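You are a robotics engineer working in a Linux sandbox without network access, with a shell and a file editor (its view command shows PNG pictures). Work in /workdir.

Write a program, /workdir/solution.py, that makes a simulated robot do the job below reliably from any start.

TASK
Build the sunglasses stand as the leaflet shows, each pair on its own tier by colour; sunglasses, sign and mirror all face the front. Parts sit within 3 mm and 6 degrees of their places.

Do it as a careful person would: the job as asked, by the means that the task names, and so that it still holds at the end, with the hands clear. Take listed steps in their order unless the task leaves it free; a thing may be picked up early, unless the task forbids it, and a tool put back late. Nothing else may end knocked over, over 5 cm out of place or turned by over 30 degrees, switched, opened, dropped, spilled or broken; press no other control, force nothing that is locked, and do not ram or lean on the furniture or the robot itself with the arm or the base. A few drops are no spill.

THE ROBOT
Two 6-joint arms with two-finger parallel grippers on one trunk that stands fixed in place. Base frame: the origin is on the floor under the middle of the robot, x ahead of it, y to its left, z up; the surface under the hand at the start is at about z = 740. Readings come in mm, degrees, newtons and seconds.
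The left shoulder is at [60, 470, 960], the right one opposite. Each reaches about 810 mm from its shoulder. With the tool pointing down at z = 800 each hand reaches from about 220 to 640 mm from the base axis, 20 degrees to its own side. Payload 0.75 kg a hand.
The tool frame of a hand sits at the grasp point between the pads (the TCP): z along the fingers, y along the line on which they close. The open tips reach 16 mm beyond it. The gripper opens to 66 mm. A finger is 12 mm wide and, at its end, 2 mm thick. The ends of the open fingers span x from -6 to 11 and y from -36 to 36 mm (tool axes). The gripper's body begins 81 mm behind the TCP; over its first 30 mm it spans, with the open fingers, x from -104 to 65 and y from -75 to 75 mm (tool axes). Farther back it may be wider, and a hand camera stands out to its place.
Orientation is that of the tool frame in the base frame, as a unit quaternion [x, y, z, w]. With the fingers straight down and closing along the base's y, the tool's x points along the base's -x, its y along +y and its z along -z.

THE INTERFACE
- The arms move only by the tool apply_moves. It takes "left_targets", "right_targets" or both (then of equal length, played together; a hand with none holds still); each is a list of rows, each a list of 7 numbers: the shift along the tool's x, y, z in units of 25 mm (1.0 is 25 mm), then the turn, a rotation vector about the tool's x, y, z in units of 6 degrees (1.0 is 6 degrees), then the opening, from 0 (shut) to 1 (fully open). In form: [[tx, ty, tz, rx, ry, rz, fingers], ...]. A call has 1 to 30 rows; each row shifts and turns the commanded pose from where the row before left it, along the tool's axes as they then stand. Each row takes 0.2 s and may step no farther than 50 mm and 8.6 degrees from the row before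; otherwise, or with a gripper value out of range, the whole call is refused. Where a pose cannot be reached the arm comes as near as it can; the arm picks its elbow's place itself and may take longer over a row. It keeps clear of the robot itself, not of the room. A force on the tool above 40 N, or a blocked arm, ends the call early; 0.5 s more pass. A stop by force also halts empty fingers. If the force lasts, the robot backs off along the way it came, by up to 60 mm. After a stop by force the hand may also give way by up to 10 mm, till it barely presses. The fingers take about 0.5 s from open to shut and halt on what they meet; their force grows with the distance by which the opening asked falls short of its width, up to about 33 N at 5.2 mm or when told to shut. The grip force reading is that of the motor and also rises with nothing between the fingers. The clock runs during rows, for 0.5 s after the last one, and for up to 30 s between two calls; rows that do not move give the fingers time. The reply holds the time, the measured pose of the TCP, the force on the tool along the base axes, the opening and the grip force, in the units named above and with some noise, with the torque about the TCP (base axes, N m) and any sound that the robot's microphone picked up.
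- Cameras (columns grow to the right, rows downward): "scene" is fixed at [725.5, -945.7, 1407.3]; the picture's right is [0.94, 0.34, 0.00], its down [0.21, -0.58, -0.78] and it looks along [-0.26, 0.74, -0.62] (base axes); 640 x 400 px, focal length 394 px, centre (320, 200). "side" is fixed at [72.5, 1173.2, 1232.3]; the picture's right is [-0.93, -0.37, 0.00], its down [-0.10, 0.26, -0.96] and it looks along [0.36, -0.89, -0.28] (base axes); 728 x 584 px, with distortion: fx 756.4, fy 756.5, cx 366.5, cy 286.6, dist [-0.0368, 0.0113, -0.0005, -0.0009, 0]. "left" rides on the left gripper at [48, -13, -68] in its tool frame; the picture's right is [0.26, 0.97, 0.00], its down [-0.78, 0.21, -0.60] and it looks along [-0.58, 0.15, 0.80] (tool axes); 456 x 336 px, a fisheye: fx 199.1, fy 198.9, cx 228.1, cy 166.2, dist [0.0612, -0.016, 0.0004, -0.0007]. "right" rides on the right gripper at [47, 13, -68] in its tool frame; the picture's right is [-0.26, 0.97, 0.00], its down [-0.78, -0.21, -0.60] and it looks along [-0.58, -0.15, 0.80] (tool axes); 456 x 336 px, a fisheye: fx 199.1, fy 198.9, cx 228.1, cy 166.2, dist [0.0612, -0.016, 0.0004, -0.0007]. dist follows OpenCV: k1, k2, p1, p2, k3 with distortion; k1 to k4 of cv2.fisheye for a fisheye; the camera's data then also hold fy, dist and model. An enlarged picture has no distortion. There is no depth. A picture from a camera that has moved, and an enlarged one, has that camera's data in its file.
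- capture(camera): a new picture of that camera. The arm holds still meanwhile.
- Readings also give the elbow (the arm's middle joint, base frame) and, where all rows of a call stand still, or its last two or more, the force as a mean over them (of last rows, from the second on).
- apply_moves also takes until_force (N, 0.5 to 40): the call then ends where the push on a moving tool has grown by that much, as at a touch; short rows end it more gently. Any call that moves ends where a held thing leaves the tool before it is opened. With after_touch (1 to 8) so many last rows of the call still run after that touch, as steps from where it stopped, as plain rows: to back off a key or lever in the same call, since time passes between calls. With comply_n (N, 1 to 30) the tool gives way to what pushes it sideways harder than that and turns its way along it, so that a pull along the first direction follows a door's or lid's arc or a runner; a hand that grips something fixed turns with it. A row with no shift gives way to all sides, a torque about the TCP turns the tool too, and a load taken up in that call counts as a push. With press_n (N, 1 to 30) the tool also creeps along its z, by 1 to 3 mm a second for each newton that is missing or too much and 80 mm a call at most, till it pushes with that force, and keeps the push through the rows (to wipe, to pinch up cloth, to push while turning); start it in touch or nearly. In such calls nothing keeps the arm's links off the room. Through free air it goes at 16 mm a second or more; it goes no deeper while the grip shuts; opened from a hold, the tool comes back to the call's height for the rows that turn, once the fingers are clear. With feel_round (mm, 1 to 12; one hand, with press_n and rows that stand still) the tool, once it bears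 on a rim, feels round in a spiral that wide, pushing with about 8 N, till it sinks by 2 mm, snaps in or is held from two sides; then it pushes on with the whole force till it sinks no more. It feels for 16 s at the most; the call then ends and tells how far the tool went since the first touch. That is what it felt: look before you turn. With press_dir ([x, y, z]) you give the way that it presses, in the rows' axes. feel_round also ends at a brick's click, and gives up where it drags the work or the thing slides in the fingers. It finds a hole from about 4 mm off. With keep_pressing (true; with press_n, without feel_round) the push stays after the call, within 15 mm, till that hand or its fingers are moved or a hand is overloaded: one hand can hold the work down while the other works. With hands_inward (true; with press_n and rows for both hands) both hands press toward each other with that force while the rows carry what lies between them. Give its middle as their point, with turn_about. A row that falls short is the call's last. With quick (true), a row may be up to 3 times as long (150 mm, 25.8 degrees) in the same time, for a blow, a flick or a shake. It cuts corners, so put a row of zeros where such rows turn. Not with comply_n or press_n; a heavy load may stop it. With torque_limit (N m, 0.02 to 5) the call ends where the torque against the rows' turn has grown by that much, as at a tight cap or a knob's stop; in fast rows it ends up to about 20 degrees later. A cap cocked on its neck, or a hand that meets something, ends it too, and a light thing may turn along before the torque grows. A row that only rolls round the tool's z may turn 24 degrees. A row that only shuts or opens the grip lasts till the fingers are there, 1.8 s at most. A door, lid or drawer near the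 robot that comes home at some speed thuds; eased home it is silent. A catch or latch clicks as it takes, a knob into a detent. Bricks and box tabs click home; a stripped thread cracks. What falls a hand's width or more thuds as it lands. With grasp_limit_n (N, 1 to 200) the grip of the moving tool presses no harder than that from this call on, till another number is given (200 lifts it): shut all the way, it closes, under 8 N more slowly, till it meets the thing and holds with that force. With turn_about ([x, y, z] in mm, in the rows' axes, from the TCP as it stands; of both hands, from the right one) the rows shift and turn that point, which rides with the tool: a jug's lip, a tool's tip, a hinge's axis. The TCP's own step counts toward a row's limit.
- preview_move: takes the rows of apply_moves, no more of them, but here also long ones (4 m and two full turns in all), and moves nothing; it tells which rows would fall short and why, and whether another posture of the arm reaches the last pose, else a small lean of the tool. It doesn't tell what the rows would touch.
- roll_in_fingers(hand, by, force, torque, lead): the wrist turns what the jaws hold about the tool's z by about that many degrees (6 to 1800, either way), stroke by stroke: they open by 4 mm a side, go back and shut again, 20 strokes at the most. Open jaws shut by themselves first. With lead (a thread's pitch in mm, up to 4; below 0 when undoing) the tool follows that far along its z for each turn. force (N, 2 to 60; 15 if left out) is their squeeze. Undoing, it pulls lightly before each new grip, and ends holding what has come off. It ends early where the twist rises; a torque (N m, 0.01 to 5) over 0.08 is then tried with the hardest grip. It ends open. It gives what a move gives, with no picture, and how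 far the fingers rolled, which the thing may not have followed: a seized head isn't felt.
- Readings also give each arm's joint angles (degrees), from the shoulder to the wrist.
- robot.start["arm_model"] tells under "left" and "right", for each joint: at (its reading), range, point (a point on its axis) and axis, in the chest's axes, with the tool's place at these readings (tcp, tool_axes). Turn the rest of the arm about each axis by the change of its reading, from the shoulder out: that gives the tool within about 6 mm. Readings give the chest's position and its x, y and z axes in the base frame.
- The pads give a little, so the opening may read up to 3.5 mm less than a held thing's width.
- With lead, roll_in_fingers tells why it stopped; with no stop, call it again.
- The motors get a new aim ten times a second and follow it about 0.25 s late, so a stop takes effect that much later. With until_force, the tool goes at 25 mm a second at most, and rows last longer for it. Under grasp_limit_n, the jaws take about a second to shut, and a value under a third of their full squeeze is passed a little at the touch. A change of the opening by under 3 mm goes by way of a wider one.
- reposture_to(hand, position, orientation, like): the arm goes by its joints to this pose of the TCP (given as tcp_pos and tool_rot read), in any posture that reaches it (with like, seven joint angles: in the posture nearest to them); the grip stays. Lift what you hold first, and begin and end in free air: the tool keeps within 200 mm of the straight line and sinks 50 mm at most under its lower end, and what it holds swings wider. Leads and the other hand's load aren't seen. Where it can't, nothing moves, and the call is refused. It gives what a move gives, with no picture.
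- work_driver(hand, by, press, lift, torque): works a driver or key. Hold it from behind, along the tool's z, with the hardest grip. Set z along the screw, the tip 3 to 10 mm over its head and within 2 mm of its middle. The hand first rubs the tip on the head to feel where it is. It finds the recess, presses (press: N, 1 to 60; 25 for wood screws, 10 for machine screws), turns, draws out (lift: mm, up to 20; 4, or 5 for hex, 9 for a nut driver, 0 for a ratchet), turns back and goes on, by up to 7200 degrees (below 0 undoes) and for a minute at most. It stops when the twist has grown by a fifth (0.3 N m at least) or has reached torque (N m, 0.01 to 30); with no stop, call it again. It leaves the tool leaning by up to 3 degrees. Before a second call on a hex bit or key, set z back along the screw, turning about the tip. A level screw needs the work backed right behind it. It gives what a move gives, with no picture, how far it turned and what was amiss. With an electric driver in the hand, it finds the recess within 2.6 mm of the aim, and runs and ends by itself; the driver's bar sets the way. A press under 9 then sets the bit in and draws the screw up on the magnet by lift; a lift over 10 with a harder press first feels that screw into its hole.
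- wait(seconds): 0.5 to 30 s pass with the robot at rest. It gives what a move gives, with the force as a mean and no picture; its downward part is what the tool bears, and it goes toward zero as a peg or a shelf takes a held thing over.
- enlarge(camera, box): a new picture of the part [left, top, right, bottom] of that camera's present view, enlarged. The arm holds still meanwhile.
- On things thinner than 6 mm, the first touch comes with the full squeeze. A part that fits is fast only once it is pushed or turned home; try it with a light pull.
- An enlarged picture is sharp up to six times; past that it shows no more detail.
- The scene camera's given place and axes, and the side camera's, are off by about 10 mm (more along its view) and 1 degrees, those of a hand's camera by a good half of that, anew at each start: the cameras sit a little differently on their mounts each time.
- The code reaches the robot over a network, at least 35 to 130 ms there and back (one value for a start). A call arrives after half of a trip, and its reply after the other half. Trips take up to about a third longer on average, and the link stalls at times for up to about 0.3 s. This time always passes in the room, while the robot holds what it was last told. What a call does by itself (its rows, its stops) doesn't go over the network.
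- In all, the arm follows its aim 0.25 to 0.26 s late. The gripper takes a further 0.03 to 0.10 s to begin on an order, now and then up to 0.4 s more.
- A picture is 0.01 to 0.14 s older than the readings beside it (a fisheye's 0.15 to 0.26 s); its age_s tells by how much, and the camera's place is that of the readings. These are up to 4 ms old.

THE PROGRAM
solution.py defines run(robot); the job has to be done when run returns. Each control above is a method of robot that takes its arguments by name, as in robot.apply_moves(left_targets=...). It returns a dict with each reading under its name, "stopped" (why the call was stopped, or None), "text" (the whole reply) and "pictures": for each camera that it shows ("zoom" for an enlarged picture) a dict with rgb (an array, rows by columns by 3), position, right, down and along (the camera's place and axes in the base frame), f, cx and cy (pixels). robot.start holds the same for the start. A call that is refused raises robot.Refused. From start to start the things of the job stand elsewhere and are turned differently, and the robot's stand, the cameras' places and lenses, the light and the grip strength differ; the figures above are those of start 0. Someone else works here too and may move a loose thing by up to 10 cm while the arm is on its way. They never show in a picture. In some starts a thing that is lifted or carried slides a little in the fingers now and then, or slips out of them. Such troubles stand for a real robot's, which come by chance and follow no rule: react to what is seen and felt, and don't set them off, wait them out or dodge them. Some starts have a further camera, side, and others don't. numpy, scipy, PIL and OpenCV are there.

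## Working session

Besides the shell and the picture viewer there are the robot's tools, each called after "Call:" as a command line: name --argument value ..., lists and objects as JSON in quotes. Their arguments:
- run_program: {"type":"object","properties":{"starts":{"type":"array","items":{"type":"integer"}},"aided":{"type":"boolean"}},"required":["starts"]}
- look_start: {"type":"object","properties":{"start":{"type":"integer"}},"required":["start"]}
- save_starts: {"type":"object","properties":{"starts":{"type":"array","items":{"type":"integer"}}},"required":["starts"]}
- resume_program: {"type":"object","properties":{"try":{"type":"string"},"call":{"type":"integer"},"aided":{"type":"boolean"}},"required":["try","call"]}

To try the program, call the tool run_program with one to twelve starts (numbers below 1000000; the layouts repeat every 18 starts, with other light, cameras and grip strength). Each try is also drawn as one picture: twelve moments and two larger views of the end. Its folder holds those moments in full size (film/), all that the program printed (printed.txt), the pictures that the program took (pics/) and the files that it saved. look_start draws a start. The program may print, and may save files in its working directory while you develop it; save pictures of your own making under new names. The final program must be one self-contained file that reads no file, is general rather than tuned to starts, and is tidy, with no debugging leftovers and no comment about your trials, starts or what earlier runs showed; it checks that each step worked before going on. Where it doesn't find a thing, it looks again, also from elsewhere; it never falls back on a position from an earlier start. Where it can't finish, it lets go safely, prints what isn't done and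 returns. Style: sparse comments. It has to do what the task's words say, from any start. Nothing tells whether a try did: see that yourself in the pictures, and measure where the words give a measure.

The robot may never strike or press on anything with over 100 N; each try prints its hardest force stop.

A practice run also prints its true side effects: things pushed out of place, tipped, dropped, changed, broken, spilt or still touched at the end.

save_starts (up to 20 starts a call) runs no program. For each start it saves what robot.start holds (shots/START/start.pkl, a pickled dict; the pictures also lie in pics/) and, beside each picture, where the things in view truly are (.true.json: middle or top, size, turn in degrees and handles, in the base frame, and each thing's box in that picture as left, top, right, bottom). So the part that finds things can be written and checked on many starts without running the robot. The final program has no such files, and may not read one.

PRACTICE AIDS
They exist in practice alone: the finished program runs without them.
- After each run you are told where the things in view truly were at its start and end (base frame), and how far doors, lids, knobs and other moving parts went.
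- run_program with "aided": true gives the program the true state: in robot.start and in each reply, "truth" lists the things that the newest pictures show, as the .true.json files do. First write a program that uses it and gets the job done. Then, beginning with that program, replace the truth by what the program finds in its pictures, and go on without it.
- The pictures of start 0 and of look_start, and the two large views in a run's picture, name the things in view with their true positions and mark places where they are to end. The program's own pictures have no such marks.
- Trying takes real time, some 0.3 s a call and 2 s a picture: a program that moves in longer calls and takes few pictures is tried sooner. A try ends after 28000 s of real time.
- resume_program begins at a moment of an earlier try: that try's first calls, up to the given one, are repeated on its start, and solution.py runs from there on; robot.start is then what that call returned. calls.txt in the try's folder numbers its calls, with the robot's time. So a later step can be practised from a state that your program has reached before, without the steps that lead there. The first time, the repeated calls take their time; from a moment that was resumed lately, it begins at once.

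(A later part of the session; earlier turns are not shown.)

```bash
cd /workdir; cat src/d_vision.py src/e_arm.py
```

```text
from b_shape import *  #D

# ---------------------------------------------------------------- pictures

class Picture:
    """A picture with its lens and its maps of colour, balanced on the grey table."""

    def __init__(self, shot, white=None):
        self.rgb = shot["rgb"]
        self.size = np.array(self.rgb.shape[1::-1])
        self.f, self.c = np.array([shot["f"], shot.get("fy", shot["f"])]), np.array([shot["cx"], shot["cy"]]) - 0.5
        self.dist = shot["dist"] if shot.get("model") == "fisheye" else None
        smooth = cv2.GaussianBlur(self.rgb.astype(np.float32), (0, 0), 0.7)
        log = np.log(smooth + 12)
        light, a, b = log.mean(2), log[..., 0] - log[..., 1], log[..., 1] - log[..., 2]
        if white is None:
            grey = (np.hypot(a, b) < 0.2) & (light > 4.4) & (light < 5.5)
            white = [float(np.median(v[grey])) for v in (light, a, b)] if grey.any() else [5.0, 0.0, 0.0]
        self.white = white
        light, a, b = light - white[0], a - white[1], b - white[2]
        R, G, B = np.moveaxis(smooth * np.exp([-white[1], 0, white[2]]).astype(np.float32), 2, 0)
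        self.colour = np.dstack([(R + G + B) / 3, 2.0 * (R - G), 1.6 * (G - B)])
        warm = ramp(a + b, 0.13, 0.26) * ramp(b, 0.0, 0.08) * ramp(b - a, 0.65, 0.4)
        reddish, plain = a / (abs(b) + 0.02), ramp(np.hypot(a, b), 0.22, 0.12)
        paper = cv2.morphologyEx(light, cv2.MORPH_CLOSE, np.ones((7, 7)))
        ink = (ramp(paper - light, 0.15, 0.3) * ramp(paper, -0.3, -0.1) * plain).astype(np.float32)
        inked = cv2.blur(ink, (61, 61)) > 0.015
        page = cv2.morphologyEx(light, cv2.MORPH_CLOSE, np.ones((21, 21)))
        printed = inked * ramp(page - (np.percentile(page[inked], 80) if inked.any() else 0), -0.25, -0.12)
        walnut = warm * ramp(reddish, 0.7, 0.95)
        self.tints = np.array([
            warm * ramp(reddish, 1.05, 0.8),
            walnut,
            ramp(b - a, 0.35, 0.6) * ramp(b, 0.4, 0.6),
            ramp(a, -0.2, -0.45),
            ramp(a, 0.2, 0.35) * ramp(b, -0.05, -0.15) * ramp(a, 1.2, 0.9),
            ramp(a, 0.6, 0.9) * ramp(b, 0.25, 0.1),
            printed,
            1 - printed,
            plain * ramp(light, -0.1, -0.45),
            plain * ramp(light, -0.6, -0.2),
            1 - walnut,
            np.ones_like(a)], np.float32)
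        self.blind = np.zeros(a.shape, bool)

    def project(self, p):
        if self.dist is None:
            return p[..., :2] / np.maximum(p[..., 2:], 1.0) * self.f + self.c
        r = np.maximum(np.hypot(p[..., 0], p[..., 1]), 1e-9)
        t = np.arctan2(r, p[..., 2])
        return p[..., :2] * (t * np.polyval([*self.dist[::-1], 1], t * t) / r)[..., None] * self.f + self.c

    def rays(self, uv):
        return np.c_[(uv - self.c) / self.f, np.ones(len(uv))]

    def inside(self, uv, margin=3):
        return ((uv > margin) & (uv < self.size - 1 - margin)).all(-1)

    def shows(self, points, solids):
        uv = self.project(points)
        u, v = np.clip(np.rint(uv), 0, self.size - 1).astype(int).T
        return self.inside(uv) & (points[:, 2] > 15) & ~self.blind[v, u] & ~hidden(points, solids)

    def mask_dark(self, solids):
        """Marks as blind what is dark within the outline of these solids."""
        columns, rows = (np.linspace(0, n, 57) for n in self.size)
        zone = hidden(300 * self.rays(lattice(columns, rows)), solids).reshape(57, 57).T
        zone = cv2.resize(np.uint8(zone), tuple(self.size)) & (self.tints[BLACK] > 0.5)
        self.blind = cv2.dilate(cv2.morphologyEx(zone, cv2.MORPH_OPEN, np.ones((9, 9))), np.ones((7, 7))) > 0


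def sample(layer, uv):
    uv = uv.astype(np.float32)
    return cv2.remap(layer, uv[..., 0], uv[..., 1], cv2.INTER_LINEAR, borderMode=cv2.BORDER_REPLICATE)


def hidden(points, solids):
    """Which points are cut off from the eye by convex solids, all in the camera's frame."""
    if not len(points) or not len(solids):
        return np.zeros(len(points), bool)
    planes = np.swapaxes(solids, 0, 1).astype(np.float32)
    slope = planes[..., :3] @ points.T.astype(np.float32) + 1e-12
    meet = planes[..., 3:] / slope
    return (np.where(slope < 0, meet, 0).max(0).clip(0) < np.where(slope > 0, meet, 1).min(0).clip(max=0.996)).any(0)


def outline(shape, eye):
    """Where a shape's edges show from the eye: points, their outer sides, which are contours, which show at all."""
    E = shape.edges
    ray, n1, n2 = unit(eye - E[:, :3]), E[:, 6:9], E[:, 9:12]
    f1, f2 = (ray * n1).sum(1), (ray * n2).sum(1)
    contour = (f1 > 0) != (f2 > 0)
    side = unit(np.cross(E[:, 3:6], ray))
    side *= np.where((side * (n1 + n2)).sum(1) < 0, -1, 1)[:, None]
    points = E[:, :3] + E[:, 12:13] * np.where(contour[:, None], side, (n1 + n2) * 0.707)
    crease = (np.minimum(f1, f2) > 0.08) & (E[:, 12] < 1.4)
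    grazing = (E[:, 14] < 0) & (f1 < 0.25)
    return points, side, contour, ((contour & (abs(E[:, 14]) > 0.5)) | crease) & ~grazing


class Trace:
    """Edge evidence across the visible edges of a shape at the pose T in the camera's frame."""

    def __init__(self, pic, shape, T, screens, reach, most=500):
        points, side, contour, shows = outline(shape, inv(T)[:3, 3])
        cam = app(T, points)
        uv = pic.project(cam)
        rows = np.flatnonzero(shows & pic.inside(uv) & (cam[:, 2] > 15))
        stride = max(1, len(rows) // (2 * most))
        rows = rows[::stride]
        rows = rows[pic.shows(cam[rows], np.concatenate([moved(shape.core, T), screens]))]
        self.share = stride * len(rows) / max(1, shows.sum())
        flow = np.stack([pic.project(cam[rows] + 0.1 * axis) - uv[rows] for axis in T[:3, :3].T], 2) * 10
        along = (flow @ shape.edges[rows, 3:6, None])[..., 0]
        keep = np.flatnonzero(norm(along, axis=1) > 0.25 * pic.f[0] / norm(cam[rows], axis=1))
        self.extent = stride * abs(shape.edges[rows[keep], 14]).sum()
        keep = keep[np.linspace(0, len(keep) - 1, min(most, len(keep))).astype(int)]
        rows, flow, along = rows[keep], flow[keep], unit(along[keep])
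        self.n, self.uv, self.contour = len(rows), uv[rows], contour[rows]
        self.rows = rows  #D
        if not self.n:
            return
        tint, weight = shape.edges[rows, 13].astype(int), shape.edges[rows, 14]
        normal = along[:, ::-1] * [1, -1]
        pull = (normal[:, None] @ flow)[:, 0]
        outward = np.where((pull * side[rows]).sum(1) < 0, -1, 1)[:, None]
        coarse = np.hypot(1, shape.rough * norm(pull, axis=1, keepdims=True))  # close by, the model's flaws show
        normal, along, pull = normal * outward * coarse, along * coarse, pull * outward / coarse
        self.normal = normal  #D
        self.slope = np.c_[pull, np.radians(np.cross(points[rows], pull))]
        self.weight = abs(weight) * np.where(self.contour | (weight < 0), 1, 0.5)
        self.swell = (self.contour & (weight > 0.5)) * np.hypot(0.08 * norm(pull, axis=1), 0.25)

        steps = np.arange(-reach - 3, reach + 4)
        grid = self.uv[:, None] + steps[:, None] * normal[:, None]
        a, b, c = (sample(pic.colour, grid + k * along[:, None]) for k in (-1.5, 0, 1.5))
        mean = (a + b + c) / 3
        step = norm(mean[:, 4:-2] - mean[:, 2:-4], axis=2)
        contrast = np.maximum(step - 0.8 * norm(a - c, axis=2)[:, 3:-3], 0) / (mean[:, 3:-3, 0] + 25)
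        dye = np.zeros(grid.shape[:2], np.float32)
        for k in np.unique(tint):
            dye[tint == k] = sample(pic.tints[k], grid[tint == k])
        inner, outer = np.maximum(dye[:, :-6], dye[:, 1:-5]), dye[:, 6:]
        rim = (self.contour & (weight > 0.5) & (tint != ANY))[:, None]
        suits = np.where(rim, inner * (1 - 0.45 * outer), np.maximum(inner, outer))
        strength = contrast / (contrast + 0.08) * (0.12 + 0.88 * suits) * pic.inside(grid[:, 3:-3], 1)
        peak = (step[:, 1:-1] >= step[:, :-2]) & (step[:, 1:-1] > step[:, 2:])
        curve = np.minimum(step[:, :-2] - 2 * step[:, 1:-1] + step[:, 2:], -1e-6)
        spot, value = peak * (steps[4:-4] + 0.5 * (step[:, :-2] - step[:, 2:]) / curve), peak * strength[:, 1:-1]
        best = np.argsort(-value, axis=1)[:, :5]
        self.spot, self.value = np.take_along_axis(spot, best, 1), np.take_along_axis(value, best, 1)

    def match(self, shift, sigma):
        """Each sample's distance to its likeliest edge, and its weight."""
        gap = self.spot - shift[:, None]
        w = self.value ** 2 * np.exp(-0.5 * (gap / sigma) ** 2)
        total = w.sum(1)
        return (w * gap).sum(1) / (total + 1e-9), self.weight * total / (total + 0.08)

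    def score(self, shift):
        """The mean support of the edges, and that of the edges which fix the worst supported direction."""
        support = (self.value * np.exp(-0.5 * (self.spot - shift[:, None]) ** 2)).max(1)
        weights = self.weight * (unit(self.slope[:, :3]) ** 4).T
        return support @ self.weight / self.weight.sum(), ((weights @ support + 2) / (weights.sum(1) + 4)).min()


def fill(pic, shape, T, screens):
    """How much of what should show of a shape has the right tint."""
    spots = shape.spots[(unit(inv(T)[:3, 3] - shape.spots[:, :3]) * shape.spots[:, 3:6]).sum(1) > 0.2]
    cam = app(T, spots[:, :3])
    shows = pic.shows(cam, np.concatenate([moved(shape.core, T), screens]))
    u, v = np.rint(pic.project(cam[shows])).astype(int).T
    return (pic.tints[spots[shows, 6].astype(int), v, u].sum() + 1.5) / (shows.sum() + 2)


class Fit:
    """A shape's pose fitted to a picture's edges, from the guess T with covariance cov in the shape's frame."""

    def __init__(self, pic, shape, T, cov, screens):
        self.good = self.score = self.weakest = self.fill = self.facing = self.n = self.extent = self.strain = 0
        self.root = np.linalg.cholesky(cov)

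        def trace(v, reach, most):
            return Trace(pic, shape, T @ nudge(self.root @ v), screens, reach, most)

        v = np.zeros(6)
        first = trace(v, 2, 60)
        self.expected = first.share
        if first.n < 8:
            return
        reach = int(np.clip(2.5 * np.percentile(norm(first.slope @ self.root, axis=1), 75), 5, 70))
        ranked, sigmas = [], (4, 3, 2, 2, 1.5, 1, 1) if reach > 6 else (2.5, 2, 1.5, 1, 1)
        for start in [v] + (self.starts(trace(v, reach, 220), reach) if reach > 6 else []):
            tr = trace(start, 10, 220)
            if tr.n >= 8:
                end, (score, weakest) = self.settle(tr, start, sigmas)
                ranked.append(((0.75 * score + 0.25 * weakest) * min(1, tr.n / 30) - 0.004 * end @ end, end))
        v = max(ranked, key=lambda r: r[0])[1] if ranked else v
        for sigmas in ((2, 1.5, 1, 1), (1, 0.8, 0.8, 0.8)):
            tr = trace(v, 6, 500)
            if tr.n < 8:
                return
            v, scores = self.settle(tr, v, sigmas)
        self.T, self.n, self.extent, self.strain = T @ nudge(self.root @ v), tr.n, tr.extent, norm(v)
        self.score, self.weakest, self.fill = *scores, fill(pic, shape, self.T, screens)
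        self.facing = self.fill - fill(pic, shape, self.T @ HALF_TURN, screens)
        needed = max(0.38 if reach > 20 else 0.3, 0.08 * self.strain)
        shaded = not shape.plain and self.weakest > 0.3 and self.strain < 2
        self.good = self.score > needed and self.weakest > 0.15 and (self.fill > 0.3 or shaded) and self.n > 25
        self.trace = tr  #D

    def starts(self, tr, reach):
        slope, blur, grid = tr.slope @ self.root, max(1.5, reach / 12), np.arange(-reach, reach + 1)
        table = (tr.value[:, None] * np.exp(-0.5 * ((tr.spot[:, None] - grid[:, None]) / blur) ** 2)).max(2)
        table = np.pad(table * tr.weight[:, None], ((0, 0), (1, 1))).astype(np.float32)
        cloud = RNG.normal(size=(1500, 6)) * RNG.uniform(0.3, 1.3, (1500, 1))
        for jitter in (0.3, 0.12, 0):
            index = np.clip(np.rint(cloud @ slope.T).astype(int) + reach + 1, 0, 2 * reach + 2)
            cloud = cloud[np.argsort(0.004 * tr.n * (cloud ** 2).sum(1) - table[np.arange(tr.n), index].sum(1))]
            if jitter:
                cloud = np.repeat(cloud[:100], 15, 0)
                cloud += jitter * RNG.normal(size=cloud.shape) * (np.arange(1500) % 15 > 0)[:, None]
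        starts = []
        for v in cloud[:300]:
            if len(starts) < 4 and all(norm(slope @ (v - s)) > 1.5 * blur * np.sqrt(tr.n) for s in starts):
                starts.append(v)
        return starts

    def settle(self, tr, v, sigmas):
        """Least squares on the matched edges; a seventh unknown takes up that outlines look a little fat or thin."""
        slope, v, d = np.c_[tr.slope @ self.root, tr.swell], np.r_[v, 0], np.zeros(7)
        for sigma in sigmas:
            gap, w = tr.match(slope @ d, sigma)
            weighted = slope.T * w * 0.2 / sigma ** 2
            d = d + np.linalg.solve(weighted @ slope + np.eye(7), weighted @ gap - v - d)
        gap, w = tr.match(slope @ d, sigmas[-1])
        w = w * 0.2 / sigmas[-1] ** 2
        shared = (tr.slope.T * w) @ tr.swell
        share = shared / (w @ tr.swell ** 2 + 1)
        self.info = (tr.slope.T * w) @ tr.slope - np.outer(share, shared)
        self.pull = (tr.slope.T * w) @ gap - share * ((w * tr.swell) @ gap - d[6])
        return (v + d)[:6], tr.score(slope @ d)
from d_vision import *  #D
import dbg  #D

# ---------------------------------------------------------------- arms

JOINTS = [0, 1, 3, 4, 5, 6]
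OFFSET, FLEX, BASE, LOCAL, MOUNT = slice(0, 6), slice(6, 12), slice(12, 18), slice(18, 24), slice(24, 30)
CALIBRATION = 30
LOCAL_DOUBT = np.array([1.0, 1.0, 1.0, 0.17, 0.17, 0.17])
FRICTION, DRAG = np.array([0.12, 0.15, 0.3, 0.1, 0.15, 0.12]), np.array([0, 0.085, 0, 0, 0, 0])
GIVE = np.array([0.16, 0.16, 0.145, 0.5, 0.5, 0.5])
OPEN, PINCH = 66.0, np.array([3.3, 0, 12])


def camera_pose(shot):
    axes = np.array([shot["right"], shot["down"], shot["along"]]).T
    return pose(shot["position"], Rotation.from_matrix(axes).as_matrix())


def fingers(width, top=-14.0, grow=0.8):
    """The two tapering fingers in the tool's frame."""
    shape, solids = Shape(), []
    for side in (-1, 1):
        tip = np.array([[-1.65, 0, 16], [8.35, 0, 16], [8.35, 1.67, 16], [-1.65, 1.67, 16]])
        root = np.array([[-12.2, 2.9, -14], [14.3, 2.9, -14], [14.3, 14.9, -14], [-12.2, 14.9, -14]])
        tip, root = ((ring + Y * width / 2) * [1, side, 1] for ring in (tip, tip + (root - tip) * (16 - top) / 30))
        normals = side * unit(np.cross(root - tip, np.roll(tip, -1, 0) - tip))
        for i in range(4):
            shape.line(tip[i], root[i], normals[i - 1], normals[i], 0, BLACK, gap=0.7)
            shape.line(tip[i], tip[(i + 1) % 4], normals[i], Z, 0, BLACK, gap=0.7)
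        solids.append(np.r_[np.c_[normals, (normals * tip).sum(1)], [[0, 0, 1, 16], [0, 0, -1, -top]]])
    shape.edges, shape.spots, shape.centre = np.array(shape.edges), np.zeros((0, 7)), np.zeros(3)
    shape.core, shape.screen = np.array(solids) - [0, 0, 0, 0.2], np.array(solids) + [0, 0, 0, grow]
    return shape


class Arm:
    """One arm: its kinematics, as read and as calibrated, and its moves."""

    def __init__(self, robot, name):
        self.robot, self.name, self.side = robot, name, 1 if name == "left" else -1
        model = robot.start["arm_model"][name]
        points, at = np.array(model["point"]), model["at"]
        upper = (points[3] - points[1]) @ spin(2, heading(points[5] - points[1])) @ spin(1, at[1])
        self.shoulder, self.limits = points[1] + robot.start["chest position"], np.array(model["range"])[JOINTS]
        self.limits[1, 1] += 1.5  # the stretched arm sags past its command
        self.crook = np.degrees(np.arctan2(upper[0], upper[2]))
        self.lengths = norm(upper), norm(points[5] - points[3]), norm(model["tcp"] - points[5])
        self.cal, self.held, self.opening = np.zeros(CALIBRATION), None, OPEN
        self.read(robot.start)
        self.strain, self.bias = np.zeros(6), np.zeros(6)
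        self.command, self.adrift = self.aim(self.q, 0), True
        self.lens = robot.start["pictures"][name]
        self.mount = inv(self.fk(self.q)) @ camera_pose(self.lens)
        self.white = Picture(self.lens).white

    def chain(self, q):
        """The tool's pose, and each joint's place and axis."""
        q = np.moveaxis(np.asarray(q, float), -1, 0)
        waist = spin(2, q[0])
        elbow = self.shoulder + self.lengths[0] * (waist @ spin(1, q[1] + self.crook))[..., 2]
        fore = waist @ spin(1, q[1] + q[2] - 90) @ spin(0, q[3])
        wrist = elbow + self.lengths[1] * fore[..., 0]
        R = fore @ spin(1, q[4] + 90) @ spin(2, q[5])
        shoulder = np.broadcast_to(self.shoulder, elbow.shape)
        axes = waist[..., 2], waist[..., 1], waist[..., 1], fore[..., 0], fore[..., 1], R[..., 2]
        places = shoulder, shoulder, elbow, wrist, wrist, wrist
        return pose(wrist + self.lengths[2] * R[..., 2], R), np.stack(places, -2), np.stack(axes, -2)

    def fk(self, q):
        return self.chain(q)[0]

    def ik(self, T):
        a, b, c = self.lengths
        wrist = T[..., :3, 3] - c * T[..., :3, 2] - self.shoulder
        far = norm(wrist, axis=-1)
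        rise = np.degrees(np.arccos(wrist[..., 2] / far))
        lean, bend = (np.degrees(np.arccos(np.clip(v, -1, 1))) for v in (
            (a * a + far * far - b * b) / (2 * a * far), (far * far - a * a - b * b) / (2 * a * b)))
        q = [heading(wrist), rise - lean - self.crook, bend + self.crook]
        R = np.swapaxes(spin(2, q[0]) @ spin(1, q[1] + q[2] - 90), -1, -2) @ T[..., :3, :3]
        wrist_angles = np.degrees([np.arctan2(R[..., 1, 2], -R[..., 2, 2]), np.arccos(np.clip(R[..., 0, 2], -1, 1)),
                                   np.arctan2(R[..., 0, 1], -R[..., 0, 0])])
        return np.stack([*q, *wrist_angles], -1)

    def weight(self, q):
        """The torque of the arm's own weight on each joint, in N m."""
        T, places, axes = self.chain(q)
        elbow, wrist, tcp = places[..., 2, :], places[..., 3, :], T[..., :3, 3]
        loads = ((7.8, 0.3 * self.shoulder + 0.7 * elbow, 1), (3.1, 0.65 * elbow + 0.35 * wrist, 2),
                 (4.0, 0.2 * elbow + 0.8 * wrist, 3), (7.6, 0.6 * wrist + 0.4 * tcp, 4))
        return sum((np.cross(centre[..., None, :] - places, -load * Z) * axes).sum(-1) * (np.arange(6) <= joint)
                   for load, centre, joint in loads) / 1000

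    def error(self, q):
        return self.cal[OFFSET] + self.cal[FLEX] * self.weight(q)

    def footing(self):
        return pose(self.shoulder) @ nudge(self.cal[BASE]) @ pose(-self.shoulder)

    def tool(self, q=None):
        """Where the tool truly is when the joints read q."""
        q = self.q if q is None else q
        return self.footing() @ self.fk(q + self.error(q)) @ nudge(self.cal[LOCAL])

    def joints(self, T):
        """What the joints read when the tool truly is at T."""
        q = self.ik(inv(self.footing()) @ T @ inv(nudge(self.cal[LOCAL])))
        return q - self.error(q - self.cal[OFFSET])

    def eye(self):
        return self.mount @ nudge(self.cal[MOUNT])

    def camera(self):
        return self.tool() @ self.eye()

    def sensitivity(self):
        """How the camera moves in the base frame with each number of the calibration."""
        T, places, axes = self.chain(self.q + self.error(self.q))
        turns = np.r_[np.radians(np.cross(places, axes)).T, axes.T]
        return np.c_[turns, turns * self.weight(self.q), adjoint(pose(self.shoulder)), adjoint(T),
                     adjoint(T @ self.mount)]

    def ease(self, q):
        """How far, in degrees, a posture is from the joints' ends, a stretched elbow and a straight wrist."""
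        end = np.minimum(q - self.limits[:, 0], self.limits[:, 1] - q).min(-1)
        awkward = np.minimum(q - [-100, -90, self.crook + 18, -125, 14, -180], [100, 90, 168, 125, 180, 180] - q)
        return np.minimum(awkward.min(-1), np.minimum(end - 1, 4 * (end - 3)))

    def read(self, reply):
        R = Rotation.from_quat(reply[self.name + "_tool_rot"]).as_matrix()
        self.q = self.ik(pose(reply[self.name + "_tcp_pos"], R))
        self.width, self.force = reply[self.name + "_grip_width"], np.array(reply[self.name + "_force"])

    def play(self, commands, rest=1, **options):
        """Sends the command through these joint angles, each at its pace; tells why it was stopped, if it was."""
        rows, here, q = [], self.fk(self.command), self.command
        for goal, pace in commands:
            way = self.fk(np.linspace(q, goal, 9))
            steps = inv(way[:-1]) @ way[1:]
            size = 8 * max(norm(steps[:, :3, 3], axis=1).max() / 44, norm(rotvec(steps), axis=1).max() / 7.6)
            for T in self.fk(np.linspace(q, goal, int(size / pace) + 2)[1:]):
                rows.append([*(twist(inv(here) @ T) / [25, 25, 25, 6, 6, 6]), self.opening / OPEN])
                here = T
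            q = goal
        rows += [[0, 0, 0, 0, 0, 0, self.opening / OPEN]] * rest
        for i in range(0, len(rows), 30):
            targets = {self.name + "_targets": np.array(rows[i:i + 30]).tolist()}
            reply = self.robot.apply_moves(**targets, **options)
            self.read(reply)
            if reply["stopped"] or "short by" in reply["text"]:
                dbg.log("STOP", reply["stopped"], [s for s in reply["text"].split("\n") if "short" in s])  #D
                self.command, self.adrift = self.aim(self.q, 0), True
                return reply["stopped"] or "a row fell short"
        self.command = q
        return None

    def anchor(self):
        """Rows only shift the command, so it is set outright whenever it is not known."""
        T, self.adrift = self.fk(self.command), False
        readings = self.command * [-self.side, 1, 1, -self.side, 1, -self.side]
        try:
            self.read(self.robot.reposture_to(hand=self.name, position=T[:3, 3].tolist(),
                                              orientation=Rotation.from_matrix(T[:3, :3]).as_quat().tolist(),
                                              like=np.insert(readings, 2, 0).tolist()))
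        except self.robot.Refused:
            self.adrift = True

    def aim(self, q, strain):
        """The command that brings the readings to q, against each joint's sag and friction."""
        load = self.weight(q)
        return q + self.bias - GIVE * load + (FRICTION + DRAG * abs(load)) * strain

    def move(self, path, pace=1.0, push=None):
        """Moves the readings through these postures; with push, in touch, it ends bearing down with so many newtons."""
        commands, q, strain = [], self.q, self.strain
        start, sent = self.q, self.command  #D
        for goal in path:
            wanted = np.where(abs(goal - q) > 0.06, np.sign(goal - q), strain)
            if (wanted != strain)[1:3].any() and (pace < 1 or not commands):
                commands.append((self.aim(q, np.where(wanted == strain, wanted, 0.7 * wanted)), max(pace, 0.5)))
            commands.append((self.aim(goal, wanted), pace))
            before, q, strain = q, goal, wanted
        if push:
            T, places, axes = self.chain(q)
            torque = (np.cross(T[:3, 3] - places, -push * Z) * axes).sum(1) / 1000
            commands.append((self.aim(q, strain) + GIVE * torque, pace))
        stopped = self.play(commands)
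        went = self.q - before
        self.strain = np.where(abs(went) > 0.25, np.sign(went), strain)
        if push is None and not stopped:
            self.bias += (0.7 if self.adrift else 0.25) * (self.command - self.aim(self.q, self.strain))
        dbg.moved(self, start, sent, path)  #D
        return stopped

    def relax(self):
        self.strain = np.zeros(6)
        self.play([(self.aim(self.q, 0), 0.5)])

    def jaws(self, opening, **options):
        self.opening = opening
        return self.play([], rest=2, **options)

    def zoom(self, points, margin=0.04):
        """An enlarged picture that shows these points of the base frame."""
        cam = app(inv(self.camera()), points)
        xy = np.clip(cam[:, :2] / np.maximum(cam[:, 2:], 1), [-1.3, -1.05], [1.3, 1.0])
        low, high = xy.min(0) - margin, xy.max(0) + margin
        rim = lattice(*np.linspace(low, high, 5).T)
        lens = self.lens
        K = np.array([[lens["f"], 0, lens["cx"]], [0, lens["fy"], lens["cy"]], [0, 0, 1]])
        uv = cv2.fisheye.distortPoints(rim[None], K, np.array(lens["dist"]))[0].reshape(5, 5, 2)
        box = [uv[0, :, 0].max(), uv[:, 0, 1].max(), uv[-1, :, 0].min(), uv[:, -1, 1].min()]
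        return self.enlarge(box)

    def enlarge(self, box):
        size = np.array(self.lens["rgb"].shape[1::-1])
        low = np.clip(box[:2], 0, size - 60)
        box = np.r_[low, np.clip(box[2:], low + 60, size)]
        shot = self.robot.enlarge(camera=self.name, box=[int(v) for v in box])["pictures"]["zoom"]
        dbg.SHOT[0] += 1  #D
        pic = Picture(shot, self.white)
        pic.mask_dark(moved(fingers(self.width, -60, 3).screen, inv(self.eye())))
        return pic
```

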